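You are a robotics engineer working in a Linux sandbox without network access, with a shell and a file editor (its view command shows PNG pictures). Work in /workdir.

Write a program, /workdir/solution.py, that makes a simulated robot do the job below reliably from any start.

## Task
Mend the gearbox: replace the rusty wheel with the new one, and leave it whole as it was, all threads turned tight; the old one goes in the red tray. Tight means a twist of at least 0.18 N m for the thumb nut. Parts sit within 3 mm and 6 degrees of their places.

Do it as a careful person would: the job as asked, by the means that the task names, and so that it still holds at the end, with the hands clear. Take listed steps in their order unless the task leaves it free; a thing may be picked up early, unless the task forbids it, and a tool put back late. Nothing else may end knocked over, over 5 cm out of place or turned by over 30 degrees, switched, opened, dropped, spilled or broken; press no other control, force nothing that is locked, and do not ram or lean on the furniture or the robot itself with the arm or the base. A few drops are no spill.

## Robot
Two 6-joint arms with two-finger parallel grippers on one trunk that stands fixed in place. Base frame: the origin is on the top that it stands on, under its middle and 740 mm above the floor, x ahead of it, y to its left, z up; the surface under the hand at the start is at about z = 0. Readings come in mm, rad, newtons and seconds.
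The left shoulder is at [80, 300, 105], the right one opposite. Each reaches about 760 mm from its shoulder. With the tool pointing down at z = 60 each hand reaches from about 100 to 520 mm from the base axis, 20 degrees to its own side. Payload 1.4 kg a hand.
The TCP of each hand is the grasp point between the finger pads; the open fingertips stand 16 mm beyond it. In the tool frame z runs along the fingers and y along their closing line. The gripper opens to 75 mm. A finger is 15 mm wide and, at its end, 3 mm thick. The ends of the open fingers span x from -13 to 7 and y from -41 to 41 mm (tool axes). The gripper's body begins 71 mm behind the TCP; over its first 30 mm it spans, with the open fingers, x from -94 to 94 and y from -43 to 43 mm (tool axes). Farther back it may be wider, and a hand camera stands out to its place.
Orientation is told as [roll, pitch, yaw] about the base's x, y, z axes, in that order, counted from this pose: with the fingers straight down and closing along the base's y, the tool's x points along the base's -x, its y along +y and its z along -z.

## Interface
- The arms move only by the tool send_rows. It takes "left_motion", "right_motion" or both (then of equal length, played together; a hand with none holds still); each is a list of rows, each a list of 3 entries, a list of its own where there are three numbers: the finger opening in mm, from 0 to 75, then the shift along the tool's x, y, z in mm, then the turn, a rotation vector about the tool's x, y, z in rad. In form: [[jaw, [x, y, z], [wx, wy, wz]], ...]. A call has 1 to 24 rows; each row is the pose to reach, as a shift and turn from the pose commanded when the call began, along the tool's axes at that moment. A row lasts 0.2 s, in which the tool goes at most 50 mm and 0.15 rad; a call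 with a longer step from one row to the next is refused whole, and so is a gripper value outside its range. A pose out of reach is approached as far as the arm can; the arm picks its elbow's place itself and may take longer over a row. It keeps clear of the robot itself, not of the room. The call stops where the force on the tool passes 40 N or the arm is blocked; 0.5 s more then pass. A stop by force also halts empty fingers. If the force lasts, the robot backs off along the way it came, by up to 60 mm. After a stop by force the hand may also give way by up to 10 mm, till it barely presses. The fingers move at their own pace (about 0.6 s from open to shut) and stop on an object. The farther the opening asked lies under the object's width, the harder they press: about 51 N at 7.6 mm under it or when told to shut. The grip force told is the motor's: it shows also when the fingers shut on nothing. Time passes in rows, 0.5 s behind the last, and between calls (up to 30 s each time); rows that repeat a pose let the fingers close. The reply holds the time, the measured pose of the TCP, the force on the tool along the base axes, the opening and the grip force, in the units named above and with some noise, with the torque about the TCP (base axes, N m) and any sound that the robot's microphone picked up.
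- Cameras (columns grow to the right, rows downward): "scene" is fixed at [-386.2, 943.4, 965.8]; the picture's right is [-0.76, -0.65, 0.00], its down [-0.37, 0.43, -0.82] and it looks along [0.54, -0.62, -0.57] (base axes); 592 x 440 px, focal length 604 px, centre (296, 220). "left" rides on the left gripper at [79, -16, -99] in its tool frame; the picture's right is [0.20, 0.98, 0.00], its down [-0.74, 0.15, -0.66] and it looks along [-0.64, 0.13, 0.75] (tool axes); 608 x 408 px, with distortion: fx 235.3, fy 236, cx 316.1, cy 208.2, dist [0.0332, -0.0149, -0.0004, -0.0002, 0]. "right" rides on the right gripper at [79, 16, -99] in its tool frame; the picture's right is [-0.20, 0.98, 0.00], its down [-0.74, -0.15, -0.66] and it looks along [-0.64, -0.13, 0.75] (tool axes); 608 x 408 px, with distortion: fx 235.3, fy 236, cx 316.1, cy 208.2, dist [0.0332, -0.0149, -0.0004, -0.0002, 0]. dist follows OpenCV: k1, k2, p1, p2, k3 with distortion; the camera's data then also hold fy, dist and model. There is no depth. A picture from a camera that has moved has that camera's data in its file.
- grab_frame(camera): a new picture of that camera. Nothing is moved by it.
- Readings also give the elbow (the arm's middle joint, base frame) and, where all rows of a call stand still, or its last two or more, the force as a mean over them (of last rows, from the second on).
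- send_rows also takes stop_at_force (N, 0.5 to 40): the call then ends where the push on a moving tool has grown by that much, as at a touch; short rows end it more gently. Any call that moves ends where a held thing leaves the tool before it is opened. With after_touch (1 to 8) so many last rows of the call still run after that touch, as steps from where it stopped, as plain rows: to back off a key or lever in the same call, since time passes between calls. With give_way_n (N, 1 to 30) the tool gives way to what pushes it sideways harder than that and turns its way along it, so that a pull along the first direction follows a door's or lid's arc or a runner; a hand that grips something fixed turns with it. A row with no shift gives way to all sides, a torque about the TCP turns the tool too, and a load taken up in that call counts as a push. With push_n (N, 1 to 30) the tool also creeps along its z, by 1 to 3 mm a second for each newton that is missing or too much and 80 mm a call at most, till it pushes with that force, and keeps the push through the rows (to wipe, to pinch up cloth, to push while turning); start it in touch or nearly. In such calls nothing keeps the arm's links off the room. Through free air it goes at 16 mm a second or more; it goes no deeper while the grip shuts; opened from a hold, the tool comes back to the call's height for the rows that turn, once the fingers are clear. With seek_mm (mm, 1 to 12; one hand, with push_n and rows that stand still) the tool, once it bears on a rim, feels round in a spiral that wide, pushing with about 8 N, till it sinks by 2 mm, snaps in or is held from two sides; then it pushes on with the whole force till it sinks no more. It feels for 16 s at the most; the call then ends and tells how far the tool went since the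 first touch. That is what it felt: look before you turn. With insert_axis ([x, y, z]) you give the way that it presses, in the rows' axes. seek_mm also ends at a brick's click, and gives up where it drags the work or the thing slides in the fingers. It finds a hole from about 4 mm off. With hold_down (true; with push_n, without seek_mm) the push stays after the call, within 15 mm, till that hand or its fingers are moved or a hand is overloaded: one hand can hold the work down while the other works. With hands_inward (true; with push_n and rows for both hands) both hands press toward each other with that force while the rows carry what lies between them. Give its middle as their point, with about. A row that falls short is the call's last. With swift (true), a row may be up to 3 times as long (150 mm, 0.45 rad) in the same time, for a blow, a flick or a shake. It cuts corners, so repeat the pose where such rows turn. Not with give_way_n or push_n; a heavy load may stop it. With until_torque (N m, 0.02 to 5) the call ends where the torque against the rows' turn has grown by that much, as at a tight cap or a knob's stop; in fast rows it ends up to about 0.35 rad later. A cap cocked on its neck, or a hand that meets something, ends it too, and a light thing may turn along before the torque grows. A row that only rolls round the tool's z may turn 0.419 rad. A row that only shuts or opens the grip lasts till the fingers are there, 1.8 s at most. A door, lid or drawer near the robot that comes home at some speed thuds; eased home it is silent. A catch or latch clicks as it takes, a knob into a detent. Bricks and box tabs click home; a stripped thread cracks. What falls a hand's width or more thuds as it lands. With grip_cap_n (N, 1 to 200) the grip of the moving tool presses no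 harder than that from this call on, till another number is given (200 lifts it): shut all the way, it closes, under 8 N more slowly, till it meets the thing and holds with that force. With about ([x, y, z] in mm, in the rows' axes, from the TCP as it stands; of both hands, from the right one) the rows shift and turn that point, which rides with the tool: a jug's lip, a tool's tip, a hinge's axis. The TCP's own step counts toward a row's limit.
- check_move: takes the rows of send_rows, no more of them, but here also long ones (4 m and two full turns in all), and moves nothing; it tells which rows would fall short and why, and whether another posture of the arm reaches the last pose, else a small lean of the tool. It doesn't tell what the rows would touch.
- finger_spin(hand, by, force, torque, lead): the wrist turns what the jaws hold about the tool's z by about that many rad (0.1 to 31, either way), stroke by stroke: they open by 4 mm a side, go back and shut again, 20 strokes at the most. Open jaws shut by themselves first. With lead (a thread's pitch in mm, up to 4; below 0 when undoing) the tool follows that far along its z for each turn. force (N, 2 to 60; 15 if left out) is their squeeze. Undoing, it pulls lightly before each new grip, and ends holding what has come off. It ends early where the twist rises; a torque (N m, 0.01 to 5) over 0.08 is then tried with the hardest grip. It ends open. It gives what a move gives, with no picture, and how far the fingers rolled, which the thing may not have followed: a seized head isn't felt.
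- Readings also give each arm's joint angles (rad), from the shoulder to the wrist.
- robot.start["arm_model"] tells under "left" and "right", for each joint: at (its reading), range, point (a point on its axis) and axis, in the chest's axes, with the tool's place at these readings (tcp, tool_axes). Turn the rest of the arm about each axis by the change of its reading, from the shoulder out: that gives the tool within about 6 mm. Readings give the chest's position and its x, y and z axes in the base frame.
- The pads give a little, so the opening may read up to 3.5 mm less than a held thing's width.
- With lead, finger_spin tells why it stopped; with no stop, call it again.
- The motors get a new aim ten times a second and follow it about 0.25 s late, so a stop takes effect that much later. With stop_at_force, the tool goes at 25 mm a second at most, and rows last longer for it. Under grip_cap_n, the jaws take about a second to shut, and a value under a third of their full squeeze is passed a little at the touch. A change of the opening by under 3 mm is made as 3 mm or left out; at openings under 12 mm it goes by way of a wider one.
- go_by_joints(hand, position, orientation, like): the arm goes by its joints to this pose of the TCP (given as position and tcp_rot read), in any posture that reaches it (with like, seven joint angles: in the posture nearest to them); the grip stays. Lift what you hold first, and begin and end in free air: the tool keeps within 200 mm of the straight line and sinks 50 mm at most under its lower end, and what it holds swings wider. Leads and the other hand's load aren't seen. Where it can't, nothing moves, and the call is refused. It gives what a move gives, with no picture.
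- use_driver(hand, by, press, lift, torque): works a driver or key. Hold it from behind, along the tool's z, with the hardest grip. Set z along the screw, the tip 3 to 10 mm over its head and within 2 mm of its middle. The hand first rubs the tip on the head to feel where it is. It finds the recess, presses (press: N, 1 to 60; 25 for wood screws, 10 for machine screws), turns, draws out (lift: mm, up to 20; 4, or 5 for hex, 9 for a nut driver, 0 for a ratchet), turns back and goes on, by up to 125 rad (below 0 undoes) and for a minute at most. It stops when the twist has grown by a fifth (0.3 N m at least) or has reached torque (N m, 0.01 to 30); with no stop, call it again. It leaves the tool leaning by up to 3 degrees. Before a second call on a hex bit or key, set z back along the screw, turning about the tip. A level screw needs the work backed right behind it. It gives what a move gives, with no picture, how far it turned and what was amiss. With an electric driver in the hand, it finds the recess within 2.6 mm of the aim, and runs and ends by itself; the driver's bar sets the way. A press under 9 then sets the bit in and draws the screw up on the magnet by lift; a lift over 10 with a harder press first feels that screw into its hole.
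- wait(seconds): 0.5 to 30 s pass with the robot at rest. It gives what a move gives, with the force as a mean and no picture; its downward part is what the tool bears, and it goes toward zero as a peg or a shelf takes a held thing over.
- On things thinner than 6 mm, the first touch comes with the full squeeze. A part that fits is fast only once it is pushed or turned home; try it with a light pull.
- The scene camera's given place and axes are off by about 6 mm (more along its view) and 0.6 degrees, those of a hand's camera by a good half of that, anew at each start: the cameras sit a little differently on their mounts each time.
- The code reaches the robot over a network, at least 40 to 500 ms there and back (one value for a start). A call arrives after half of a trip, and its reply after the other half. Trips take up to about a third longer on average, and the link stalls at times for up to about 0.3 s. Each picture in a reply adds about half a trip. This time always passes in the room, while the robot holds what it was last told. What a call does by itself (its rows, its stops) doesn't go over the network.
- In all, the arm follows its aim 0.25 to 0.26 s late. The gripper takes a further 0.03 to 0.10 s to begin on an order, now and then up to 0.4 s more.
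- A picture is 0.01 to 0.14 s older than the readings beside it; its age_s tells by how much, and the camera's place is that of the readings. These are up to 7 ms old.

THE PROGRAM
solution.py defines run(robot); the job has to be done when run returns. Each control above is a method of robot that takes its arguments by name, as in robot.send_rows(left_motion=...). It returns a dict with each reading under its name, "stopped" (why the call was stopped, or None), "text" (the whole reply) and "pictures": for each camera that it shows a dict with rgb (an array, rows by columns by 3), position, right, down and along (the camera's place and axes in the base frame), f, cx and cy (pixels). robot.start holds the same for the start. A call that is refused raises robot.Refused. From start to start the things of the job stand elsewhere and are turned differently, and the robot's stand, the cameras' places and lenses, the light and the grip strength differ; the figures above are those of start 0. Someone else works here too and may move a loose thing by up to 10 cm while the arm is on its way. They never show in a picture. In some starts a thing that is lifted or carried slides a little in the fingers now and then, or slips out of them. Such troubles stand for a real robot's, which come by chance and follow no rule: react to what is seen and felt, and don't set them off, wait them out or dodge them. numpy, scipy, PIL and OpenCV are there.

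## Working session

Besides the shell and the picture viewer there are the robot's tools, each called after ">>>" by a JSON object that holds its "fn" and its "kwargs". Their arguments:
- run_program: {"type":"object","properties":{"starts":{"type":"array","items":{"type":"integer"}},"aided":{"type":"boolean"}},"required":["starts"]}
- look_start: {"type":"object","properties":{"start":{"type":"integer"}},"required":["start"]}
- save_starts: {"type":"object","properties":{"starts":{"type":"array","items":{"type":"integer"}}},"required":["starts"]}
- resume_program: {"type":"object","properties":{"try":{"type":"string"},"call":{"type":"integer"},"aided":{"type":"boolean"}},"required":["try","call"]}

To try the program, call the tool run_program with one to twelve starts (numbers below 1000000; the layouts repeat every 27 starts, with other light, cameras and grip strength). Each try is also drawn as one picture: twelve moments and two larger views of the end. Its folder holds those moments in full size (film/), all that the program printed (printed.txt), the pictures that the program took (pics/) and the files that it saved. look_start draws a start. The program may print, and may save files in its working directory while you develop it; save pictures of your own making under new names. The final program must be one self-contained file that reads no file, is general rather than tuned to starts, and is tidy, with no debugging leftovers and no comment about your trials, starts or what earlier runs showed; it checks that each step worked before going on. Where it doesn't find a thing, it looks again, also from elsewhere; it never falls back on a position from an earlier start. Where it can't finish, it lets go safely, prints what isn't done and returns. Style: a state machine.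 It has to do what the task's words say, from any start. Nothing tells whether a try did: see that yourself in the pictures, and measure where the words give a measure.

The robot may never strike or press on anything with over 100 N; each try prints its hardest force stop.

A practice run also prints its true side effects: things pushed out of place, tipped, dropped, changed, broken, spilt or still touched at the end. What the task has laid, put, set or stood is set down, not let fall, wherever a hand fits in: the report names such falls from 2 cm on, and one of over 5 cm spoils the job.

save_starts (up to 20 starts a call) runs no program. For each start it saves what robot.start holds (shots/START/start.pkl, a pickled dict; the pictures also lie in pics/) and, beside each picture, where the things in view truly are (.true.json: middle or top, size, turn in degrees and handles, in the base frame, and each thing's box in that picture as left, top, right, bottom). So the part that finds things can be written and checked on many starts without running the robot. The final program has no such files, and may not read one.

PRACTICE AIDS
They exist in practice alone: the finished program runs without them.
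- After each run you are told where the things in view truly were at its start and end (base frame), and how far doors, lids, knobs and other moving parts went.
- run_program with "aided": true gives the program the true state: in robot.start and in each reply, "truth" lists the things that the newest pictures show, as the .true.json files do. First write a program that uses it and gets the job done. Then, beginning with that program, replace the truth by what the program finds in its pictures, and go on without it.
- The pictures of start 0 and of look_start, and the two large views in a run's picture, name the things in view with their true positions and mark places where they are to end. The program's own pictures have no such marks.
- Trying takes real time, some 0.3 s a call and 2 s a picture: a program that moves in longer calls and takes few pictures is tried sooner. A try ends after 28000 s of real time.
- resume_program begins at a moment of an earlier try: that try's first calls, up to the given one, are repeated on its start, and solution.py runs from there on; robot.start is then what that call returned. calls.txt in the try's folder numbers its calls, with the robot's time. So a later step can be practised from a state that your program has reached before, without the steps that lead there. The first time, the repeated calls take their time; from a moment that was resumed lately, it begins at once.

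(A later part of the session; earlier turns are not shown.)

```bash
cd /workdir && cat src/40_vision.py
```

```text
# ---------------------------------------------------------------- pictures

HUES = {   # ranges of warmth and greenness
    "wood": ((0.14, 0.6), (-0.025, 0.11)),
    "grey": ((-0.25, 0.14), (-0.07, 0.07)),
    "rust": ((0.45, 1.1), (-0.16, -0.015)),
    "red": ((0.45, 9), (-9, -0.16)),
}


class Picture:
    """A picture, its lens, and the pose of its camera."""

    def __init__(self, data):
        rgb = np.asarray(data["rgb"])
        self.height, self.width = rgb.shape[:2]
        self.focal = np.array([data["f"], data.get("fy", data["f"])], float)
        self.centre = np.array([data["cx"], data["cy"]]) - 0.5
        self.lens = np.array(data.get("dist", np.zeros(5)), float)
        self.image = cv2.GaussianBlur(rgb.astype(np.float32), (0, 0), 0.6)
        axes = np.array([data["right"], data["down"], data["along"]], float).T
        self.camera = frame(proper(axes), data["position"])
        self.free_rows = self.height
        self.own = []

    @cached_property
    def tint(self):
        """Warmth and greenness against the grey of the gripper, and brightness against the whole picture."""
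        light = np.log(cv2.GaussianBlur(self.image, (0, 0), 0.8) + 6)
        red, green, blue = light.transpose(2, 0, 1)
        warm, lush, bright = red - blue, green - (red + blue) / 2, light.mean(-1)
        gripper = np.s_[330:, 200:420]
        return warm - np.median(warm[gripper]), lush - np.median(lush[gripper]), bright - np.median(bright[:self.free_rows])

    def hue(self, *names):
        """For each pixel, from 0 to 1, how well it has one of these colours."""
        def within(value, low, high, soft):
            return np.clip(0.5 + np.minimum(value - low, high - value) / soft, 0, 1)
        warm, lush, _ = self.tint
        return np.max([within(warm, *HUES[n][0], 0.08) * within(lush, *HUES[n][1], 0.03) for n in names], 0)

    def covered(self, things):
        """The pixels that the hand, or one of these (shape, pose) pairs, may cover."""
        mask = np.zeros((self.height, self.width), np.uint8)
        mask[self.free_rows:] = 1
        for shape, pose in [*self.own, *things]:
            for rings in shape.hulls:
                local = apply(inverse(self.camera) @ pose, np.vstack(rings))
                if local[:, 2].min() > 10:
                    cv2.fillConvexPoly(mask, cv2.convexHull(self.pixels(local).clip(-3000, 3000).astype(np.int32)), 1)
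        return cv2.dilate(mask, np.ones((7, 7), np.uint8)).astype(np.float32)

    def pixels(self, points):
        """Pixels of points given in the camera's frame."""
        x = points[..., :2] / np.maximum(points[..., 2:], 1.0)
        r = np.minimum((x * x).sum(-1, keepdims=True), 3.0)
        k1, k2, p1, p2 = self.lens[:4]
        bent = x * (1 + k1 * r + k2 * r * r) + 2 * x[..., :1] * x[..., 1:] * [p1, p2] + (r + 2 * x * x) * [p2, p1]
        return bent * self.focal + self.centre

    def project(self, points):
        return self.pixels(apply(inverse(self.camera), points))

    def on_level(self, uv, z):
        """Where the rays of these pixels meet the level z; far off if they don't."""
        uv = np.asarray(uv, float)
        ray = 100 * np.concatenate([(uv - self.centre) / self.focal, np.ones(uv.shape[:-1] + (1,))], -1)
        for _ in range(4):
            ray[..., :2] += (uv - self.pixels(ray)) / self.focal * 100
        ray = ray @ self.camera[:3, :3].T
        return self.camera[:3, 3] + ray * (z - self.camera[2, 3]) / np.minimum(ray[..., 2:], -1.0)

    def holds(self, uv, margin=3):
        return ((uv > margin).all(-1) & (uv[..., 0] < self.width - 1 - margin)
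                & (uv[..., 1] < self.free_rows - 1 - margin))

    def sample(self, uv, image=None):
        uv = uv.astype(np.float32)
        return cv2.remap(self.image if image is None else image, uv[..., 0], uv[..., 1],
                         cv2.INTER_LINEAR, borderMode=cv2.BORDER_REPLICATE)

    def outline(self, points, tangents):
        """Pixels of edge points in the camera's frame, and the edges' normals in the picture."""
        uv = self.pixels(points)
        t = unit(self.pixels(points + 0.1 * tangents) - uv)
        return uv, np.stack([t[..., 1], -t[..., 0]], -1)

    def edges(self, uv, normal, reach, keep=3):
        """Offsets along the normals and strengths of the best few edges near each pixel."""
        steps = np.arange(-reach - 1, reach + 1.01, 0.5)
        line = uv[:, None] + steps[:, None] * normal[:, None]
        along = (normal[:, ::-1] * [-1, 1])[:, None]
        profile = sum(self.sample(line + k * along) for k in (-1, 0, 1)) / 3
        slope = np.sqrt(((profile[:, 2:] - profile[:, :-2]) ** 2).mean(-1)) * self.holds(line[:, 1:-1], 0)
        a, b, c = slope[:, :-2], slope[:, 1:-1], slope[:, 2:]
        peak = np.where((b > a) & (b >= c), b, 0)
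        place = steps[2:-2] + np.clip(0.25 * (c - a) / np.maximum(2 * b - a - c, 1e-6), -0.5, 0.5)
        best = np.argsort(-peak, 1)[:, :keep]
        return np.take_along_axis(place, best, 1), np.take_along_axis(peak, best, 1)

    def sees(self, points, others=()):
        """Which points of the base frame are in the picture and behind none of the (shape, pose) pairs."""
        local = apply(inverse(self.camera), points)
        seen = self.holds(self.pixels(local)) & (local[:, 2] > 20)
        for shape, pose in [*self.own, *others]:
            back = inverse(pose)
            seen[seen] = ~shape.hides(apply(back, points[seen]), apply(back, self.camera[:3, 3]), 0.3)
        return seen

    def visible(self, shape, pose, others=()):
        """The rows of a shape's table that show in the picture."""
        eye = apply(inverse(pose), self.camera[:3, 3])
        rows = shape.table[shape.facing(eye)]
        rows = rows[self.sees(apply(pose, rows[:, :3]), others)]
        return rows[~shape.hides(rows[:, :3], eye, -0.3)]


FINE = ((4, 2.0), (3, 1.1), (2, 0.7))
WIDE = ((9, 4.5), (6, 3.0)) + FINE


def nearest_edges(places, strengths, guess, width):
    weight = strengths / (strengths + 6) * (strengths > 2) * np.exp(-0.5 * ((places - guess[:, None]) / width) ** 2)
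    best = weight.argmax(1)[:, None]
    return np.take_along_axis(places, best, 1)[:, 0], np.take_along_axis(weight, best, 1)[:, 0]


def align(picture, rows_at, pose, slack, stages=FINE, prior=None):
    """Moves a pose till the edges that rows_at(pose) lists lie on the picture's edges.

    slack says how far the pose may stray from the prior (shift and turn in the prior's own axes).
    Returns the pose and the share of the edges that were found.
    """
    prior = pose if prior is None else prior
    stiff = np.diag(1 / np.array(slack, float) ** 2)
    to_camera, share = inverse(picture.camera), 0.0
    axes = to_camera[:3, :3] @ prior[:3, :3]
    for reach, width in stages:
        rows = rows_at(pose)
        if len(rows) < 12:
            return pose, 0.0
        seen = to_camera @ pose
        uv, normal = picture.outline(apply(seen, rows[:, :3]), rows[:, 3:6] @ seen[:3, :3].T)
        places, strengths = picture.edges(uv, normal, reach)
        for _ in range(5):
            seen = to_camera @ pose
            points = apply(seen, rows[:, :3])
            now = picture.pixels(points)
            off = ((now - uv) * normal).sum(1)
            place, weight = nearest_edges(places, strengths, off, width)
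            weight = weight * rows[:, 13]
            pull = np.stack([((picture.pixels(points + 0.01 * e) - now) * normal).sum(1) * 100 for e in np.eye(3)], 1)
            J = np.c_[pull @ axes, np.cross(points - seen[:3, 3], pull) @ axes]
            strayed = (gap(prior, pose).reshape(2, 3) @ prior[:3, :3]).ravel()
            step = np.linalg.solve(J.T @ (J * weight[:, None]) + stiff,
                                   J.T @ (weight * (place - off)) - stiff @ strayed)
            pose = nudged(pose, (step.reshape(2, 3) @ prior[:3, :3].T).ravel())
        share = weight.sum() / rows[:, 13].sum()
    return pose, share


def scatter(score, pose, spread, seed, count=1200, rounds=7):
    """Cross-entropy search about a pose for the best score(rotations, places)."""
    random, spread = np.random.default_rng(seed), np.array(spread, float)
    mean, cov = np.zeros(6), np.diag(spread ** 2)
    for _ in range(rounds):
        X = random.multivariate_normal(mean, cov, count)
        value = score(pose[:3, :3] @ Rotation.from_rotvec(X[:, 3:]).as_matrix(), apply(pose, X[:, :3]))
        best = X[np.argsort(0.002 * ((X / spread) ** 2).sum(1) - value)[:count // 25]]
        mean, cov = best.mean(0), 0.85 * np.cov(best.T) + 0.15 * cov
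    return pose @ frame(rodrigues(mean[3:]), mean[:3])


def plate_probes():
    """Points of the gearbox's frame, and weights: above zero where its blue plate shows, below zero round that."""
    x, y = (lattice(np.arange(-11, 12), np.arange(-8, 9)) * 12.0 @ rot_z(0.03)[:2, :2]).T
    block, label = (abs(x) < 90) & (abs(y) < 34), (abs(x) < 55) & (abs(y + 56) < 9)
    blue = (abs(x) < 120) & (abs(y) < 75) & ~block & ~label & ~((abs(x) < 34) & (y > 0))
    return np.c_[x, y, np.where(block, 27, 10)], np.where(blue, 1 / blue.sum(), -1 / (~blue).sum())


def plate_guesses(picture, carried):
    """Rough poses of the gearbox, from the blue of its plate."""
    blue = np.where(picture.covered(carried), 0.35, np.clip((-0.12 - picture.tint[0]) / 0.2, 0, 1))
    blue, (probes, weights) = cv2.GaussianBlur(blue.astype(np.float32), (0, 0), 2.5), plate_probes()

    def score(R, p):
        uv = picture.project(np.einsum("...ij,pj->...pi", R, probes) + p[:, None])
        return np.where(picture.holds(uv), picture.sample(uv, blue), 0.35) @ weights

    spots, yaws = lattice(np.arange(120, 460, 20), np.arange(-320, 280, 20), [0]), np.arange(36) * np.pi / 18
    scores = np.array([score(rot_z(yaw), spots) for yaw in yaws])
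    for seed in range(6):
        k, spot = np.unravel_index(scores.argmax(), scores.shape)
        scores[np.ix_(abs(wrap(yaws - yaws[k])) < 0.3, norm(spots - spots[spot]) < 30)] = -1
        yield scatter(score, flat(*spots[spot], yaws[k]), [16, 16, 12, 0.07, 0.07, 0.1], seed, 900, 9)


class Finder:
    """Looks in a picture for a shape of some colours, past the things that are known to be there."""

    def __init__(self, picture, shape, hues, known):
        self.picture, self.shape = picture, shape
        self.unseen = picture.covered(known)
        self.hue = cv2.GaussianBlur(picture.hue(*hues), (0, 0), 1.2)

    def scorer(self, near):
        """Tells for poses near this one by how much more the colours fill the outline than what is round it."""
        inside, around = self.shape.probes
        eye = apply(inverse(near), self.picture.camera[:3, 3])
        around = around[~self.shape.hides(around + 2 * (around - eye), eye, 3)][:50]

        def score(R, p):
            shares = []
            for probes, blank in ((inside, 0.6), (around, 0.25)):
                uv = self.picture.project(np.einsum("...ij,pj->...pi", R, probes) + p[:, None])
                seen = self.picture.holds(uv) * (1 - self.picture.sample(uv, self.unseen))
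                shares.append((seen * self.picture.sample(uv, self.hue) + (1 - seen) * blank).mean(1))
            return shares[0] - 0.8 * shares[1]
        return score

    def score(self, pose):
        return self.scorer(pose)(pose[:3, :3], pose[None, :3, 3])[0]

    def guesses(self, spots, stances, count=7):
        """The likeliest poses, of those with one of the stances at one of a grid of spots."""
        uv = self.picture.project(spots + 6 * UP)
        spots = spots[self.picture.holds(uv) & (self.picture.sample(uv, self.hue - self.unseen) > 0.4)]
        scores = np.zeros((len(stances), len(spots)))
        _, patch = np.unique((spots / 90).round(), axis=0, return_inverse=True)
        for members in (patch.ravel() == k for k in np.unique(patch)):
            for i, T in enumerate(stances):
                scores[i, members] = self.scorer(shifted(T, spots[members].mean(0)))(T[:3, :3], spots[members] + T[:3, 3])
        for _ in range(count):
            if scores.max(initial=0) < 0.25:
                return
            stance, spot = np.unravel_index(scores.argmax(), scores.shape)
            scores[np.ix_([norm(gap(T, stances[stance])[3:]) < 0.6 for T in stances], norm(spots - spots[spot]) < 18)] = 0
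            pose = shifted(stances[stance], spots[spot])
            pose = scatter(self.scorer(pose), pose, [4, 4, 0.3, 0.004, 0.004, 0.12], 0, 300, 4)
            if self.picture.holds(self.picture.project(apply(pose, self.shape.skin))).mean() > 0.85:
                yield pose
```

```bash
cd /workdir && cat src/50_arm.py src/60_cell.py
```

```text
# ---------------------------------------------------------------- arms

class Trouble(Exception):
    """A step did not work."""


# The hand camera in the left tool's frame, and the outline that the left hand's fingers show it
# (side, then corners with the fingers shut). The right hand is their mirror image.
CAMERA = frame(proper(np.array([[0.2030, -0.7385, -0.6430], [0.9792, 0.1532, 0.1332], [0.0, -0.6567, 0.7541]])),
               (79.0, -16.35, -99.1))
FINGER_OUTLINE = (
    (-1, [(5.87, -24.71, -53.04), (6.09, -16.62, -34.23), (6.01, -7.04, -11.36), (5.74, -4.63, 2.72),
          (5.81, -2.18, 16.06), (3.74, -0.09, 18.61), (-5.07, 0.41, 16.49), (-18.12, 0.43, 1.17),
          (-54.31, -2.08, -39.07)]),
    (1, [(-42.81, 2.23, -25.54), (-18.03, 0.63, 1.99), (-5.31, 0.6, 15.91), (5.09, 0.58, 15.82),
         (6.01, 2.99, 15.7), (5.66, 5.62, 2.95), (6.0, 7.8, -11.27), (5.74, 23.5, -48.02), (4.42, 24.84, -59.47)]))
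FINGER_SECTIONS = ((-70, -75, 25), (-52, -62, 25), (-11, -31, 8), (16, -6, 3.2))   # z, far x, thickness
FINGER_NEAR, FINGERTIP, OPEN = 6.2, 16.0, 75.0
GRIPPER_ROW = 292   # the gripper's body fills a hand's picture from here down


@lru_cache(None)
def finger_shape(opening):
    s = Shape()
    for side in (-1, 1):
        s.loft([(rect(far - 1, FINGER_NEAR + 0.7, *sorted([side * opening / 2, side * (opening / 2 + thick + 1)])), z + 0.7)
                for z, far, thick in FINGER_SECTIONS], (0, 0, 0, 0), 0)
    return s


def hand_points(opening):
    return np.vstack([finger_shape(round(opening)).skin, np.c_[circle(100), np.full(24, -71)]])


class Chain:
    """An arm's kinematics."""

    def __init__(self, model, chest):
        self.used = [i for i, axis in enumerate(model["axis"]) if np.any(axis)]
        self.axes = unit(np.array(model["axis"], float)[self.used])
        self.points = np.array(model["point"], float)[self.used] + chest
        self.at, self.range = np.array(model["at"])[self.used], np.array(model["range"])[self.used]
        self.tool = frame(proper(np.array(model["tool_axes"]).T), np.array(model["tcp"]) + chest)
        self.foot = self.points[0, :2]

    def solve(self, q):
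        """The tool's pose and its Jacobian."""
        R, p, axes, points = np.eye(3), np.zeros(3), [], []
        for axis, point, angle in zip(self.axes, self.points, q - self.at):
            axes.append(R @ axis)
            points.append(R @ point + p)
            R = R @ rodrigues(axis * angle)
            p = points[-1] - R @ point
        T = frame(R, p) @ self.tool
        return T, np.vstack([np.cross(axes, T[:3, 3] - np.array(points)).T, np.array(axes).T])

    def pose(self, q):
        return self.solve(q)[0]

    def bearing(self, point):
        return np.arctan2(*(point[:2] - self.foot)[::-1])

    def joints(self, goal):
        """Joint angles for a pose, within their ranges or not; None if there are none."""
        q = np.array([self.bearing(goal[:3, 3]) * self.axes[0, 2], 0.3, 1.7, 1.1, 1.57, 0.0])
        T, J = self.solve(q)
        q[5] = gap(T, goal)[3:] @ J[3:, 5]
        scale = np.array([1, 1, 1, 200, 200, 200.0])
        for _ in range(30):
            T, J = self.solve(q)
            error, J = gap(T, goal) * scale, J * scale[:, None]
            if norm(error) < 0.01:
                return q
            step = np.linalg.solve(J.T @ J + 10 * np.eye(6), J.T @ error)
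            q = q + step * min(1, 0.4 / abs(step).max())
        return None

    def room(self, q):
        """How far the joints are from the nearest end of their ranges, or from a stretched elbow."""
        return min((q - self.range[:, 0]).min(), (self.range[:, 1] - q).min(), q[2] - 0.3)


class Hand:
    """One arm. Poses in and out are true ones; the motors' angles differ from them by offsets."""

    def __init__(self, link, side):
        self.link, self.side = link, side
        start = link.robot.start
        self.chain = Chain(link.models[side], np.array(start["chest position"]))
        self.mirror = np.diag([1.0, 1.0 if side == "left" else -1.0, 1.0])
        self.camera = frame(self.mirror @ CAMERA[:3, :3] @ np.diag([self.mirror[1, 1], 1, 1]), self.mirror @ CAMERA[:3, 3])
        self.offsets, self.calibrated, self.load = np.zeros(6), False, None
        self.aim, self.stopped, self.shunned = self.read_pose(), False, []
        self.jaw = min(self.opening, OPEN)

    def reading(self, name):
        return self.link.last[f"{self.side}_{name}"]

    @property
    def opening(self):
        return self.reading("opening")

    def read_pose(self):
        return frame(Rotation.from_euler("xyz", self.reading("tcp_rot")).as_matrix() @ DOWN, self.reading("position"))

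    def read_joints(self):
        q = np.array(self.reading("joint angles"))[self.chain.used]
        T, J = self.chain.solve(q)
        return q + 0.7 * np.linalg.solve(J, gap(T, self.read_pose()))

    def pose(self):
        return self.chain.pose(self.read_joints() + self.offsets)

    def motors(self, pose):
        q = self.chain.joints(pose)
        return None if q is None else q - self.offsets

    def room(self, pose):
        q = self.motors(pose)
        return -1.0 if q is None else self.chain.room(q)

    def radius(self, pose):
        return norm(pose[:2, 3] - self.chain.foot)

    def roll(self, pose):
        return wrap(heading_of(pose) - self.chain.bearing(pose[:3, 3]))

    def reaches(self, pose):
        """Is the pose within the joints' ranges, off the robot itself, and none that the arm has failed to get to?"""
        q = self.motors(pose)
        if q is None or self.chain.room(q) < 0.05 or any(norm(gap(pose, T) * [1, 1, 0.3, 99, 99, 99]) < 25 for T in self.shunned):
            return False
        T = self.chain.pose(q)
        lean = T[:2, 2] @ unit(T[:2, 3] - self.chain.foot)
        nearest = 174 + 105 * lean - 25 * abs(np.sin(self.roll(T))) - 0.5 * np.clip(T[2, 3] - 60, 0, 40)
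        return nearest < self.radius(T) < 620 and norm(T[:2, 3]) > 125

    def strain(self, pose):
        """How awkward a pose is for this arm."""
        radius = self.radius(pose)
        return 0.2 * self.roll(pose) ** 2 + 3 * tilt_of(pose) + max(0, radius - 330, 220 - radius) / 100

    def leaned(self, pose):
        """The pose, with the fingers leant outward as far as it takes to reach it."""
        outward = unit(pose[:2, 3] - self.chain.foot)
        for angle in np.arange(0, 0.8, 0.05):
            tried = turned(pose, angle * np.array([outward[1], -outward[0], 0]), pose[:3, 3])
            if self.room(tried) > 0.02:
                return tried
        raise Trouble(f"the {self.side} hand can't reach")

    def way(self, start, goal):
        """Poses from one to another, round the trunk and the arm's foot and within the turn of its wrist."""
        ends = np.array([[*T[:3, 3], self.roll(T), *rotvec(rot_z(-heading_of(T)) @ T[:3, :3] @ DOWN)] for T in (start, goal)])
        span, poses = ends[1] - ends[0], []
        for row in np.linspace(*ends, 2 + int(max(norm(span[:2]) / 25, abs(span[3]) / 0.2))):
            for centre, wide in ((np.zeros(2), 190), (self.chain.foot, 210)):
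                out = row[:2] - centre
                row[:2] = centre + unit(out) * max(norm(out), min(wide, *norm(ends[:, :2] - centre)))
            poses.append(frame(rot_z(self.chain.bearing(row) + row[3]) @ rodrigues(row[4:]) @ DOWN, row[:3]))
        return poses

    def play(self, aims, jaw=None, **options):
        """Sends the motors through these poses. Returns False if the arm stopped short."""
        jaws = np.broadcast_to(self.jaw if jaw is None else jaw, len(aims)).astype(float)
        for i in range(0, len(aims), 24):
            steps = [inverse(self.aim) @ aim for aim in aims[i:i + 24]]
            rows = [[float(j), s[:3, 3].tolist(), rotvec(s[:3, :3]).tolist()] for j, s in zip(jaws[i:], steps)]
            self.jaw = rows[-1][0]
            reply = self.link.call("send_rows", **{f"{self.side}_motion": rows}, **options)
            last = aims[i:i + 24][-1]
            self.aim = frame(proper(last[:3, :3]), last[:3, 3])
            self.stopped = bool(reply["stopped"]) or "out of reach" in reply["text"]
            if self.stopped:
                self.aim = self.read_pose()
            self.check_load()
            if self.stopped:
                return False
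        return True

    def check_load(self):
        part = self.load
        if part and self.opening < part.width - 5:
            part.lose(self.pose() @ part.held)
            raise Trouble(f"the {part.name} has slipped out")

    def glide(self, *aims, pace=30.0, rest=1, **options):
        """In straight lines through these poses of the motors."""
        rows = []
        for start, aim in zip([self.aim, *aims], aims):
            way = gap(start, aim)
            n = int(np.ceil(max(norm(way[:3]) / pace, norm(way[3:]) / 0.14, 1e-3)))
            rows += [nudged(start, way * i / n) for i in range(1, n + 1)]
        return self.play(rows + rows[-1:] * rest, **options)

    def aim_for(self, pose):
        q = self.motors(pose)
        if q is None:
            raise Trouble(f"the {self.side} hand can't reach")
        return self.chain.pose(np.clip(q, self.chain.range[:, 0] + 0.012, self.chain.range[:, 1] - 0.012))

    def move(self, pose, **options):
        return self.glide(self.aim_for(pose), **options)

    def shift(self, step, **options):
        """Moves by a shift from where the motors aim, and so keeps what friction and load take off."""
        now = self.pose()
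        return self.glide(nudged(self.aim, gap(self.aim_for(now), self.aim_for(shifted(now, step)))), **options)

    def settle(self, pose, within=0.6, depth=1.0, angle=0.016, tries=8):
        """Works against the joints' friction till the hand is at the pose."""
        goal, boost, before = self.aim_for(pose), 1.0, None
        for _ in range(tries):
            error = gap(self.chain.pose(self.read_joints()), goal)
            if norm(error[:2]) < within and abs(error[2]) < depth and norm(error[3:]) < angle:
                return True
            stuck = before is not None and norm(error[:3] - before) < 0.35 * norm(before)
            boost, before = min(boost * 1.5, 2.0) if stuck else 0.85, error[:3]
            step = np.r_[error[:3] * min(boost, max(1.0, 1.6 / norm(error[:3]))), 0.7 * error[3:]]
            if norm(gap(goal, nudged(self.aim, step))[:3]) > 15 or not self.glide(nudged(self.aim, step), rest=0):
                break
        return False

    def lead(self):
        """How far the motors aim above the hand, which tells how hard it pulls or pushes."""
        return self.aim[2, 3] - self.read_pose()[2, 3]

    def wiggle(self, radius, twist):
        """Circles out and in again, with a twist to and fro."""
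        t = np.linspace(0, 1, 25)[1:]
        size, phase = np.minimum(1, np.minimum(2.5 * t, 4 * (1 - t))), 2 * np.pi * 3.7 * t
        steps = np.c_[radius * np.cos(phase), radius * np.sin(phase), np.zeros((24, 3)), twist * np.sin(0.62 * phase)]
        return self.play([nudged(self.aim, step) for step in steps * size[:, None]])

    def roll_span(self, point):
        """The least and the greatest heading of the upright tool at a point."""
        ends = []
        for step in (-0.1, 0.1):
            heading = self.chain.bearing(point)
            while self.room(pointing(point, heading + step)) > 0.06 and abs(heading - self.chain.bearing(point)) < 2.8:
                heading += step
            ends.append(heading)
        return ends

    def twirl(self, point, start, end, rise=0.0, **options):
        """Rolls the upright tool about the vertical through a point, from one heading to another."""
        n = int(np.ceil(abs(end - start) / 0.39 + 1e-6))
        while True:
            aims = [self.aim_for(pointing(point + UP * rise * t, start + (end - start) * t)) for t in np.linspace(0, 1, n + 1)]
            sideways = max(norm((inverse(a) @ b)[:2, 3]) for a, b in zip(aims, aims[1:]))
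            if sideways < 0.95 or abs(end - start) / n < 0.14:
                break
            n = int(n * sideways / 0.95) + 1
        way = gap(self.aim, aims[0])
        steps = int(max(norm(way[:3]) / 30, norm(way[3:]) / 0.14)) + 1
        return self.play([nudged(self.aim, way * i / steps) for i in range(1, steps)] + aims, **options)

    def grip(self, jaw, **options):
        return self.play([self.aim] * 2, jaw, **options)

    def look(self):
        picture = Picture(self.link.call("grab_frame", camera=self.side)["pictures"][self.side])
        picture.free_rows = GRIPPER_ROW
        self.place_camera(picture)
        return picture

    def place_camera(self, picture):
        tool = self.pose()
        picture.camera, picture.own = tool @ self.camera, [(finger_shape(round(self.opening)), tool)]

    def find_camera(self):
        """Finds how the camera sits on the hand, from the outline of the open fingers."""
        picture, outline = self.look(), Shape()
        for side, corners in FINGER_OUTLINE:
            V = (np.array(corners) + [0, side * self.opening / 2, 0]) @ self.mirror
            for a, b in zip(V, V[1:]):
                outline.edge(a, b, UP, UP, 1.0, max(1.0, norm(b - a) / 10))
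        picture.camera, rows = self.camera, outline.table
        points = apply(inverse(self.camera), rows[:, :3])
        _, outward = picture.outline(points, rows[:, 3:6] @ self.camera[:3, :3] * self.mirror[1, 1])
        grid = lattice(*[np.arange(-15, 15.1, 1.5)] * 3)
        uv, light = picture.pixels(points + (grid @ self.camera[:3, :3])[:, None]), picture.image.max(-1) + 10
        contrast = np.log(picture.sample(uv + 2 * outward, light) / picture.sample(uv - 2 * outward, light))
        moved = frame(p=grid[np.clip(contrast, -0.5, 0.5).mean(1).argmax()])
        moved, share = align(picture, lambda _: rows, moved, [4, 4, 4, 0.006, 0.005, 0.005])
        if share > 0.5:
            self.camera = inverse(moved) @ self.camera
        return share > 0.5


class Link:
    """The robot and its newest readings."""

    def __init__(self, robot):
        self.robot, self.last, self.models = robot, dict(robot.start), robot.start["arm_model"]

    def call(self, name, **arguments):
        try:
            reply = getattr(self.robot, name)(**arguments)
        except self.robot.Refused as refusal:
            raise Trouble(f"{name} was refused: {refusal}") from refusal
        self.last.update(reply)
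        return reply


# ---------------------------------------------------------------- what the robot knows

ALL_ROUND = np.arange(0, 2 * np.pi - 0.01, np.pi / 12)


class Part:
    """A loose thing. It is mounted on the gearbox, held in a hand or lying about, and may be lost."""

    def __init__(self, name, shape, hues, period, seat=None, entry=0.0, grip=(0, 0, 0), width=0.0,
                 headings=ALL_ROUND, rest=np.eye(4)):
        self.name, self.shape, self.hues = name, shape, hues
        self.period = period                    # the least turn after which it looks the same
        self.seat, self.entry = seat, entry     # its place in the gearbox, and the height where it meets its pin
        self.grip, self.width, self.headings = np.array(grip, float), width, headings
        self.rest = rest                        # how it lies on a table
        self.mounted = seat                     # its pose in the gearbox's frame
        self.lying, self.lost = None, False     # its pose in the base frame; if lost, the last one known
        self.hand = self.held = self.gripped = None

    @property
    def jaw(self):
        return self.width + 14

    def place(self, mounted=None, lying=None, hand=None, held=None):
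        if self.hand:
            self.hand.load = None
        self.mounted, self.lying, self.lost = mounted, lying, False
        self.hand, self.held, self.gripped = hand, held, None
        if hand:
            hand.load = self

    def lose(self, near=None):
        self.place(lying=near)
        self.lost = True

    def alike(self, pose):
        return [pose @ flat(0, 0, 0, yaw) for yaw in np.arange(0, 2 * np.pi - 0.01, self.period)]


class Table:
    """Where the table was bare when it was last seen."""
    STEP, CORNER, CELLS = 5.0, np.array([0.0, -600.0]), (101, 241)

    def __init__(self):
        self.points = lattice(*map(np.arange, self.CELLS), [0]).reshape(*self.CELLS, 3) * self.STEP + [*self.CORNER, 0]
        self.bare, self.distance = np.zeros(self.CELLS, np.uint8), np.zeros(self.CELLS)
        self.reserve([])

    def cells(self, points):
        return ((points[..., :2] - self.CORNER) / self.STEP).round().astype(np.int32).clip(0, np.array(self.CELLS) - 1)

    def reserve(self, outlines):
        """From now on these patches, and no others, are kept free."""
        self.open = np.ones(self.CELLS, np.uint8)
        for points in outlines:
            cv2.fillConvexPoly(self.open, cv2.convexHull(self.cells(points)[:, ::-1].astype(np.int32)), 0)
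        self.measure()

    def measure(self):
        self.distance = self.STEP * cv2.distanceTransform(np.pad(self.bare * self.open, 1), cv2.DIST_L2, 5)[1:-1, 1:-1]

    def learn(self, picture, carried):
        eye, uv = picture.camera[:3, 3], picture.project(self.points)
        wood = cv2.medianBlur(picture.hue("wood").astype(np.float32), 5)
        glare = (picture.hue("grey") > 0.3) & (picture.tint[2] > 0.2) & (wood < 0.5)
        unclear = np.maximum(picture.covered(carried), cv2.dilate(glare.astype(np.float32), np.ones((5, 5))))
        seen = picture.holds(uv) & (norm(self.points - eye) < 2.3 * eye[2]) & (picture.sample(uv, unclear) == 0)
        self.bare[seen] = picture.sample(uv, wood)[seen] > 0.5
        self.measure()

    def room(self, points):
        """How far it is from each point to the nearest place that is not known to be bare."""
        cell = self.cells(points)
        return self.distance[cell[..., 0], cell[..., 1]]


def moved_rows(rows, T):
    return np.c_[apply(T, rows[:, :3]), rows[:, 3:6] @ T[:3, :3].T, rows[:, 6:]]


def best_fit(fits):
    return max(fits, key=lambda fit: fit[1])


class Cell:
    """The hands, the gearbox and the loose things, and how pictures bring them up to date."""

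    def __init__(self, robot):
        self.link, self.table = Link(robot), Table()
        self.hands = [Hand(self.link, side) for side in ("right", "left")]
        self.housing, self.pole, self.box = housing_shape(), pole_shape(), None
        # Kalman filter: the gearbox's x, y and yaw, then the joint offsets of both arms
        self.state, self.spread = np.zeros(15), np.eye(15) * 0.04 ** 2

        wheel, nut, grey = wheel_shape(), nut_shape(), ("grey",)
        along_arm = np.add.outer([-np.pi / 2, np.pi / 2], [0, -0.25, 0.25]).ravel()
        self.crank = Part("crank", crank_shape(), ("grey", "red"), 2 * np.pi, flat(SHAFT, 0, 49), 63.5, (0, 0, 20.5), 26,
                          along_arm, frame(rodrigues([-0.187, 0, 0]), (0, 0, 2.4)))
        self.nuts = [Part("thumb nut", nut, grey, TOOTH, flat(x, 0, 46.2), 58, (0, 0, 19.5), 29) for x in STUDS]
        self.cover = Part("cover", cover_shape(), grey, 2 * np.pi, flat(0, 0, 42), 60, (*KNOB, 24.5), 17.5)
        self.old, self.new = [Part(name, wheel, hues, TOOTH, flat(AXLE, 0, 28), 43, (0, 0, 34), 21)
                              for name, hues in (("rusty wheel", ("rust",)), ("new wheel", grey))]
        self.brass = Part("brass wheel", brass_shape(), (), TOOTH, flat(SHAFT, 0, 28, TOOTH / 2))
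        self.tray = Part("red tray", tray_shape(), ("red",), np.pi)
        self.parts = [self.crank, *self.nuts, self.cover, self.old, self.new, self.brass, self.tray]
        self.new.lose()
        self.tray.lose()

    def pose_of(self, part):
        if part.hand:
            return part.hand.pose() @ part.held
        return part.lying if part.mounted is None else self.box @ part.mounted

    def carried(self):
        return [(hand.load.shape, self.pose_of(hand.load)) for hand in self.hands if hand.load]

    def things(self, but=None):
        """Shape and pose of all that is known to stand on the table."""
        if self.box is None:
            return []
        standing = [p for p in self.parts if p is not but and not p.hand and not p.lost]
        return [(self.housing, self.box), (self.pole, np.eye(4))] + [(p.shape, self.pose_of(p)) for p in standing]

    def clearance(self, points, but=None):
        least = 100.0
        for shape, pose in self.things(but):
            local = apply(inverse(pose), points)
            near = local[((local > shape.skin.min(0) - 40) & (local < shape.skin.max(0) + 40)).all(1)]
            if len(near):
                least = min(least, shape.distance(near).min())
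        return least

    def look(self, hand):
        picture = hand.look()
        hand.check_load()
        if hand.load:
            self.fit_held(hand.load, picture)
        if hand.calibrated:
            self.table.learn(picture, self.carried())
        return picture

    def fit_held(self, part, picture):
        """How the part sits in the fingers: about as it was gripped, unless the picture says that it has slid."""
        tool = part.hand.pose()

        def fit(held, slack, stages):
            T, share = align(picture, lambda T: moved_rows(picture.visible(part.shape, T @ held), held), tool, slack, stages)
            return inverse(tool) @ T @ held, share

        fresh = part.gripped is None
        before = part.held if fresh else part.gripped
        firm = fit(before, [1.5 if fresh else 0.5, 0.5, 0.5, 0.005, 0.006, 0.04], FINE)
        slid = best_fit(fit(before, [0.5, 0.5, 5, 0.01, 0.1, 0.1], stages) for stages in (FINE, WIDE))
        strained = not fresh and norm(apply(firm[0], part.grip) - apply(before, part.grip)) > 0.9
        if slid[1] > max(firm[1] + (-0.02 if strained else 0.05), 0.3):
            part.held = part.gripped = slid[0]
        elif firm[1] > 0.25:
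            part.held, part.gripped = firm[0], firm[0] if fresh else before
        return max(firm[1], slid[1])

    # -------- the gearbox

    def box_rows(self, picture, box):
        pieces = [(self.housing, np.eye(4))] + [(p.shape, p.mounted) for p in self.parts if p.mounted is not None]
        placed, carried = [(shape, box @ at) for shape, at in pieces], self.carried()
        return np.vstack([moved_rows(picture.visible(*placed[i], carried + placed[:i] + placed[i + 1:]), at)
                          for i, (_, at) in enumerate(pieces)])

    def find_box(self, picture):
        def fit(guess, stages):
            return align(picture, lambda box: self.box_rows(picture, box), guess, [15, 15, 15, 0.1, 0.1, 0.1], stages)

        best = (None, 0) if self.box is None else fit(self.box, WIDE[1:])
        if best[1] < 0.42:
            for guess in plate_guesses(picture, self.carried()):
                pose, share = fit(guess, WIDE)
                best = best_fit([best, (pose, share), *([fit(pose, WIDE)] if share > 0.2 else [])])
                if best[1] > 0.42:
                    break
        return best

    def sight_box(self, hand):
        """Takes a picture and sets the hand's pose by the gearbox in it. None if it doesn't show."""
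        picture = self.look(hand)
        seen, share = self.find_box(picture)
        if share < 0.38 or not self.reckon(hand, inverse(seen) @ hand.pose()):
            return None
        hand.place_camera(picture)
        return picture

    def reckon(self, hand, relative):
        """Brings in a sighting of the tool's pose in the gearbox's frame. False if it can't be true."""
        q, own = hand.read_joints(), 3 + 6 * self.hands.index(hand) + np.arange(6)

        def update(state, spread):
            now = state
            for _ in range(3):
                tool, J = hand.chain.solve(q + now[own])
                box = flat(now[0], now[1], 0, now[2])
                H = np.zeros((6, 15))
                H[:, own], H[0, 0], H[1, 1], H[:, 2] = J, -1, -1, -np.r_[np.cross(UP, tool[:3, 3] - box[:3, 3]), UP]
                miss = gap(tool, box @ relative) + H @ (now - state)
                S = H @ spread @ H.T + np.diag([1.0] * 3 + [0.006 ** 2] * 3) + J @ J.T * 0.004 ** 2
                gain = np.linalg.solve(S, H @ spread).T
                now = state + gain @ miss
            return now, spread - gain @ H @ spread, miss @ np.linalg.solve(S, miss)

        state, spread, surprise = update(self.state, self.spread + np.diag([0.05, 0.05, 1e-6] + [1e-7] * 12))
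        if self.box is None or surprise > 25:
            box = hand.chain.pose(q + self.state[own]) @ inverse(relative)
            spread = self.spread.copy()
            spread[:3], spread[:, :3] = 0, 0
            state, spread, surprise = update(np.r_[box[:2, 3], yaw_of(box), self.state[3:]],
                                             spread + np.diag([1e4, 1e4, 1] + [0] * 12))
            if surprise > 60:
                return False
        self.state, self.spread, self.box = state, spread, flat(state[0], state[1], 0, state[2])
        hand.offsets, hand.calibrated = state[own], True
        for _ in range(2):
            tool, J = hand.chain.solve(q + hand.offsets)
            hand.offsets = hand.offsets + np.linalg.solve(J, gap(tool, self.box @ relative))
        return True

    def fit_mounted(self, part, picture, guesses, slack):
        """The pose in the gearbox's frame that fits best, from any of the guesses, and the share of edges found."""
        others = self.things(part) + self.carried()
        pose, share = best_fit(align(picture, lambda T: picture.visible(part.shape, T, others), self.box @ guess, slack)
                               for guess in guesses)
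        return inverse(self.box) @ pose, share

    # -------- loose things

    def spot(self, part, picture):
        """Looks for a lying part in a picture, first where it was. True if it is there."""
        others = self.things(part) + self.carried()
        finder = Finder(picture, part.shape, part.hues, others)
        phases = [flat(0, 0, 0, k * TOOTH / 3) for k in ((0, 1, -1) if part in (self.old, self.new) else (0,))]
        depth = 1.0 if part is not self.new else 8.0

        def fit(guess):
            pose, share = best_fit(align(picture, lambda T: picture.visible(part.shape, T, others), guess @ phase,
                                         [8, 8, depth, 0.015, 0.015, 0.15], WIDE) for phase in phases)
            colour = finder.score(pose)
            return pose, (share + colour / 4) * (colour > 0.35 and -8 < pose[2, 3] < 25)

        pose, merit = (None, 0) if part.lost else fit(part.lying)
        if merit < 0.72:
            yaws = np.arange(0, part.period, 0.26) if part.period > 1 else [0]
            stances = [flat(0, 0, 0, yaw) @ part.rest for yaw in yaws]
            fits = [fit(guess) for guess in finder.guesses(self.table.points, stances)]
            pose, merit = best_fit([(pose, merit + 0.07), *fits])
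        self.merit = merit
        if merit > 0.5:
            part.place(lying=pose)
        return merit > 0.5
```

```bash
cd /workdir && cat src/70_moves.py
```

```text
# ---------------------------------------------------------------- moving about and handling parts

CRUISE, MARGIN = 52.0, 13.0   # on its way, all of a hand stays this high, and this far from known things
LEANS = (0.0, 0.19, -0.19, 0.38, 0.55)


def in_the_open(tool):
    """Is this a place to choose for a hand: off the trunk, the wall on the right and what stands at the back?"""
    return 120 < tool[0, 3] < 390 and -405 < tool[1, 3] < 470 and norm(tool[:2, 3]) > 170


def cost_of(option):
    return option[0]


class Handler(Cell):
    """Looks for parts, picks them up and sets them down."""

    def __init__(self, robot):
        super().__init__(robot)
        self.used_spots = [np.zeros(3)]

    def lift_clear(self, pose, body):
        pose = raised(pose, max(0.0, CRUISE - apply(pose, body)[:, 2].min()))
        while self.clearance(apply(pose, body)) < MARGIN and pose[2, 3] < 170:
            pose = raised(pose, 5)
        return pose

    def travel(self, hand, goal, jaw=None):
        """Straight up, across and straight down, after the other hand has made way."""
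        for other in self.hands:
            if other is not hand and other.pose()[1, 3] * other.mirror[1, 1] < 270:
                self.retire(other)
        body = hand_points(max(hand.opening, jaw or 0))
        if hand.load:
            body = np.vstack([body, apply(hand.load.held, hand.load.shape.skin)])
        way = [self.lift_clear(pose, body) for pose in hand.way(hand.pose(), goal)]
        heights = np.array([pose[2, 3] for pose in way])
        heights = np.minimum(np.maximum.accumulate(heights), np.maximum.accumulate(heights[::-1])[::-1])
        way = [hand.leaned(raised(pose, z - pose[2, 3])) for pose, z in zip(way, heights)]
        aims = [hand.aim_for(pose) for pose in (way[0], *way, way[-1], hand.leaned(goal))]
        if not hand.glide(*aims, jaw=jaw):
            hand.shunned.append(goal)
            raise Trouble(f"the {hand.side} hand was stopped on its way")

    def retire(self, hand):
        side = hand.mirror[1, 1]
        goal = pointing((255, 385 * side, 150), 0.4 * side, 0.1)
        if norm(gap(hand.pose(), goal)[:3]) > 25:
            self.travel(hand, goal)

    def viewpoint(self, hand, target, roll):
        """A pose from which the target shows ahead of the fingers; None if the hand has none."""
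        for lean, above in ((0.15, 0.3), (0.35, 0.3), (0.0, 0.45), (0.55, 0.3), (0.7, 0.2), (-0.15, 0.6), (-0.35, 0.6)):
            tool = pointing((0, 0, 150), hand.chain.bearing(target) + roll, lean)
            camera = tool @ hand.camera
            ray = camera[:3, :3] @ [0, -above, 1]
            tool = shifted(tool, target - camera[:3, 3] - ray * (target[2] - camera[2, 3]) / ray[2])
            if in_the_open(tool) and hand.reaches(tool):
                return tool
        return None

    def view(self, target, roll=0.0, hands=None):
        """Brings the nearest hand that can to where it sees the target, and returns it."""
        for hand in sorted(hands or self.hands, key=lambda h: norm(target[:2] - h.chain.foot)):
            tool = self.viewpoint(hand, np.asarray(target, float), roll)
            if tool is not None:
                self.travel(hand, tool, None if hand.load else OPEN)
                return hand
        return None

    def overlook(self, hand, outward, radius=205):
        """Brings a hand to where it has a wide view of the table, in a direction turned outward from straight ahead."""
        bearing = outward * hand.mirror[1, 1]
        place = apply(flat(*hand.chain.foot, 0, bearing), (radius, 0, 155))
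        self.travel(hand, pointing(place, bearing), None if hand.load else OPEN)

    def locate_box(self, hand):
        for roll in () if self.box is None else (0, 0.5):
            if self.view(apply(self.box, (0, 0, 20)), roll, [hand]) and self.sight_box(hand):
                return
        for outward, radius in ((-0.95, 205), (-0.65, 250), (-1.1, 290), (-0.8, 330), (-0.35, 205)):
            self.overlook(hand, outward, radius)
            if self.sight_box(hand):
                return
        raise Trouble(f"the {hand.side} hand doesn't find the gearbox")

    def see_box(self, hand):
        """A picture with the gearbox in it, from where the hand is."""
        picture = self.sight_box(hand) or self.sight_box(hand)
        if picture is None:
            self.locate_box(hand)
            raise Trouble("the gearbox was not where it had been")
        return picture

    def glimpse(self, part, place, roll):
        """Looks at a place. Where the part shows, that is noted as a place to look again."""
        hand = self.view(place * [1, 1, 0], roll)
        seen = hand is not None and self.spot(part, self.look(hand))
        part.lose(part.lying)
        return seen

    def locate(self, part):
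        """Looks for a lost part, round where it was and then all over the table, till two views of it agree."""
        if not part.lost:
            return
        places = lattice([170, 290, 410], np.arange(-450, 451, 150.0), [0])
        near = np.array([330, -330 if part is self.tray else 260, 0]) if part.lying is None else part.lying[:3, 3]
        places = np.vstack([near, places[np.argsort(norm(places - near))]])
        for count, roll in ((1, 0.0), (1, 0.8), (7, 0.0), (4, -0.8), (99, 0.4)):
            for place in places[:count]:
                if not self.glimpse(part, place, roll):
                    continue
                for turn in (0.5, -0.5):
                    first = part.lying
                    if self.glimpse(part, first[:3, 3], roll + turn) and norm(gap(first, part.lying)[:3]) < 22:
                        return part.place(lying=part.lying)
        raise Trouble(f"the {part.name} is nowhere to be seen")

    # -------- picking up

    def awkwardness(self, hand, tool):
        """The arm's strain, and at the gearbox how far the camera is from its best side."""
        at_box = norm(tool[:2, 3] - self.box[:2, 3]) < 90
        return hand.strain(tool) + at_box * 0.25 * wrap(heading_of(tool) - yaw_of(self.box) - np.pi / 2) ** 2

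    def can_work(self, hand, part, tool):
        """Can the hand hold the part at this pose, open its fingers there and rise?"""
        fingers = np.vstack([hand_points(part.width), hand_points(part.jaw)])
        return hand.reaches(tool) and hand.reaches(raised(tool, 24)) and self.clearance(apply(tool, fingers), part) > 0.5

    def grips(self, part, hands, leans=LEANS):
        """Cost, hand and tool pose in the part's frame of the ways to take a part, the easiest first."""
        pose = self.pose_of(part)
        grips = [(hand, pointing(part.grip, heading, lean), abs(lean))
                 for hand in hands for heading in part.headings for lean in leans]
        return sorted(((self.awkwardness(hand, pose @ grip) + 2 * lean, hand, grip) for hand, grip, lean in grips
                       if hand.radius(pose @ grip) < 560), key=cost_of)

    def choose_grip(self, part, goals, leans=LEANS):
        """The easiest hand and grip that serve for one of the goals too; else for none."""
        pose, best = self.pose_of(part), (np.inf, None, None)
        for cost, hand, grip in self.grips(part, self.hands, leans):
            if cost < best[0] and self.can_work(hand, part, pose @ grip):
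                cost += self.best_goal(hand, part, grip, goals)[0] if goals else 0
                best = min(best, (cost, hand, grip), key=cost_of)
        if best[1] is None:
            raise Trouble(f"no hand can take the {part.name}")
        return best[1:]

    def best_goal(self, hand, part, grip, goals):
        """Cost and pose of the easiest goal for a part in this grip; None in place of it if none can be reached."""
        options = sorted(((self.awkwardness(hand, goal @ grip), goal) for goal in goals if hand.radius(goal @ grip) < 560),
                         key=cost_of)
        return next((option for option in options[:4] if self.can_work(hand, part, option[1] @ grip)), (8.0, None))

    def close_in(self, hand, part, grip):
        """Brings the open fingers round a part, with a look at each stage. False if it has been moved."""
        def tool():
            return self.pose_of(part) @ grip

        for height in (45, 22, 0, 0):
            before = tool()
            if height == 45:
                self.travel(hand, raised(before, height), part.jaw)
            elif norm(gap(hand.pose(), raised(before, height))[:3]) > 3:
                hand.move(raised(before, height), pace=12)
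            if height < 45:
                hand.settle(raised(before, height), *((1.5, 3.0, 0.03) if height else ()))
            if part.mounted is not None:
                self.see_box(hand)
            elif not self.spot(part, self.look(hand)):
                part.lose(part.lying)
                return False
            change = gap(before, tool())
            if norm(change[:2]) > 6 + height / 4 or abs(change[5]) > 0.3:
                return False
            if height == 0 and norm(gap(hand.pose(), tool())[:3]) < 1.3:
                return True
        return hand.settle(tool(), 1.5, 2.0, 0.04)

    def reach_for(self, part, goals=None, leans=LEANS):
        for _ in range(5):
            self.locate(part)
            hand, grip = self.choose_grip(part, goals, leans)
            if self.close_in(hand, part, grip):
                return hand
        raise Trouble(f"the fingers don't get round the {part.name}")

    def squeeze(self, hand, part):
        hand.grip(0)
        if abs(hand.opening - part.width + 0.7) > 3.5:
            raise Trouble(f"the fingers have missed the {part.name}")

    def take(self, hand, part):
        """From now on the part goes with the hand, whose pads have centred it."""
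        held = inverse(hand.pose()) @ self.pose_of(part)
        axis = apply(held, part.grip)
        held = turned(held, [-np.arcsin(held[1, 2]), 0, 0], axis)
        part.place(hand=hand, held=shifted(held, [0, -axis[1], 0]))

    def draw_up(self, part, height):
        """Lifts a held part till its underside is at a height, easing it where it sticks."""
        hand, stuck = part.hand, 0
        while (left := height - self.pose_of(part)[2, 3]) > 1:
            hand.shift(UP * min(left + 2, 20 - hand.lead()), pace=4)
            if hand.lead() > 14:
                stuck += 1
                hand.wiggle(1.5 * stuck, 0.01 * stuck)
            if stuck > 3 or hand.stopped:
                return False
        return True

    def pick(self, part, goals=None):
        hand, mounted = self.reach_for(part, goals), part.mounted
        self.squeeze(hand, part)
        self.take(hand, part)
        self.look(hand)
        if not self.draw_up(part, self.pose_of(part)[2, 3] + 12 if mounted is None else part.entry + 6):
            pose = self.pose_of(part)
            hand.shift(UP * -hand.lead())
            part.place(*((None, pose) if mounted is None else (mounted, None)))
            raise Trouble(f"the {part.name} doesn't come up")

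    def fetch(self, part, goals):
        """Gets the part into a hand that can put it at one of the goals, by way of the table if need be."""
        for _ in range(3):
            if not part.hand:
                self.pick(part, goals())
            goal = self.best_goal(part.hand, part, inverse(part.held), goals())[1]
            if goal is not None:
                return goal
            self.park(part, min(self.hands, key=lambda hand: hand.radius(goals()[0])))
        raise Trouble(f"no hand gets the {part.name} to its place")

    # -------- setting down

    def footprint(self, part, grip):
        fingers = apply(grip, hand_points(part.jaw))
        points = np.vstack([part.shape.skin, fingers[fingers[:, 2] < 35]])
        return points[np.unique((points[:, :2] / 10).round(), axis=0, return_index=True)[1]]

    def parking_spot(self, part, hand, grip, taker):
        """Cost and pose on bare table, within easy reach of the part's hand and of the hand that is to take it next."""
        outline, spots = self.footprint(part, grip), self.table.points[::3, ::3].reshape(-1, 3)
        spots = spots[(spots[:, 0] > 90) & (spots[:, 0] < 360) & (self.table.room(spots) > 25)]
        for foot in (hand.chain.foot, taker.chain.foot):
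            spots = spots[abs(norm(spots[:, :2] - foot) - 315) < 135]
        costs = norm(spots - self.box[:3, 3]) / 500 + 2.0 * (norm(spots[:, None] - self.used_spots).min(1) < 50)
        options = []
        for yaw in ALL_ROUND:
            stance = flat(0, 0, 0, yaw) @ part.rest
            rooms = self.table.room(spots[:, None] + apply(stance, outline)).min(1, initial=99)
            for spot, cost, room in zip(spots, costs, rooms):
                pose = shifted(stance, spot)
                tool = pose @ grip
                if room > 14 and abs(hand.roll(tool)) < 1.6 and hand.radius(tool) > 205 and in_the_open(tool):
                    cost += hand.strain(tool) + max(0, taker.radius(pose) - 350) / 40 + max(0, 50 - room) / 20
                    options.append((cost, pose))
        for cost, pose in sorted(options, key=cost_of)[:300]:
            if self.clearance(apply(pose, outline)) > 18 and self.can_work(hand, part, pose @ grip):
                return cost, pose
        return np.inf, None

    def berth(self, part):
        """The best pose on the table for a part that is yet to be taken, and the patch that it needs there."""
        options = [(np.inf, [], [])]
        for hand in self.hands:
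            for effort, _, grip in self.grips(part, [hand]):
                if hand.reaches(self.pose_of(part) @ grip):
                    cost, pose = self.parking_spot(part, hand, grip, hand)
                    if pose is not None:
                        options.append((effort + cost, [pose], [apply(pose, self.footprint(part, grip))]))
                    break
        return min(options, key=cost_of)[1:]

    def park(self, part, taker=None):
        hand = part.hand
        for attempt in range(8):
            pose = self.parking_spot(part, hand, inverse(part.held), taker or hand)[1]
            if pose is None:
                if attempt == 4:
                    self.table.reserve([])
                self.overlook(hand, (0.3, -0.3, -0.8, -1.1)[attempt % 4], 205 if attempt < 4 else 280)
                self.look(hand)
                continue
            self.used_spots.append(pose[:3, 3])
            self.travel(hand, raised(pose, CRUISE) @ inverse(part.held))
            self.look(hand)
            if self.table.room(apply(pose, self.footprint(part, inverse(part.held)))).min() > 6 and self.set_down(part, pose):
                return
        raise Trouble(f"there is no room for the {part.name}")

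    def set_down(self, part, pose):
        """Lowers a part from above a pose till it stands, and lets go. False if something is in the way."""
        hand = part.hand
        if not hand.move(raised(pose, 7) @ inverse(part.held), pace=12):
            return False
        hand.settle(raised(pose, 7) @ inverse(part.held), 2.0, 4.0, 0.02, 2)
        for step in (7, 4, 4, 4, 4):
            before = hand.pose()[2, 3]
            hand.shift(-UP * step, pace=3)
            if before - hand.pose()[2, 3] < 1.2 and hand.lead() < -4:
                break
        else:
            raise Trouble(f"the {part.name} finds nothing to stand on")
        if self.pose_of(part)[2, 3] - pose[2, 3] > 7:
            return False
        lying = self.pose_of(part)
        self.let_go(part, lying=raised(lying, pose[2, 3] - lying[2, 3]))
        if not self.spot(part, self.look(hand)):
            part.lose(part.lying)
        return True

    def let_go(self, part, **place):
        hand = part.hand
        hand.shift(UP * max(0.0, -2.5 - hand.lead()), rest=0)
        part.place(**place)
        hand.grip(part.jaw)
        hand.shift(UP * 30, pace=12)
```

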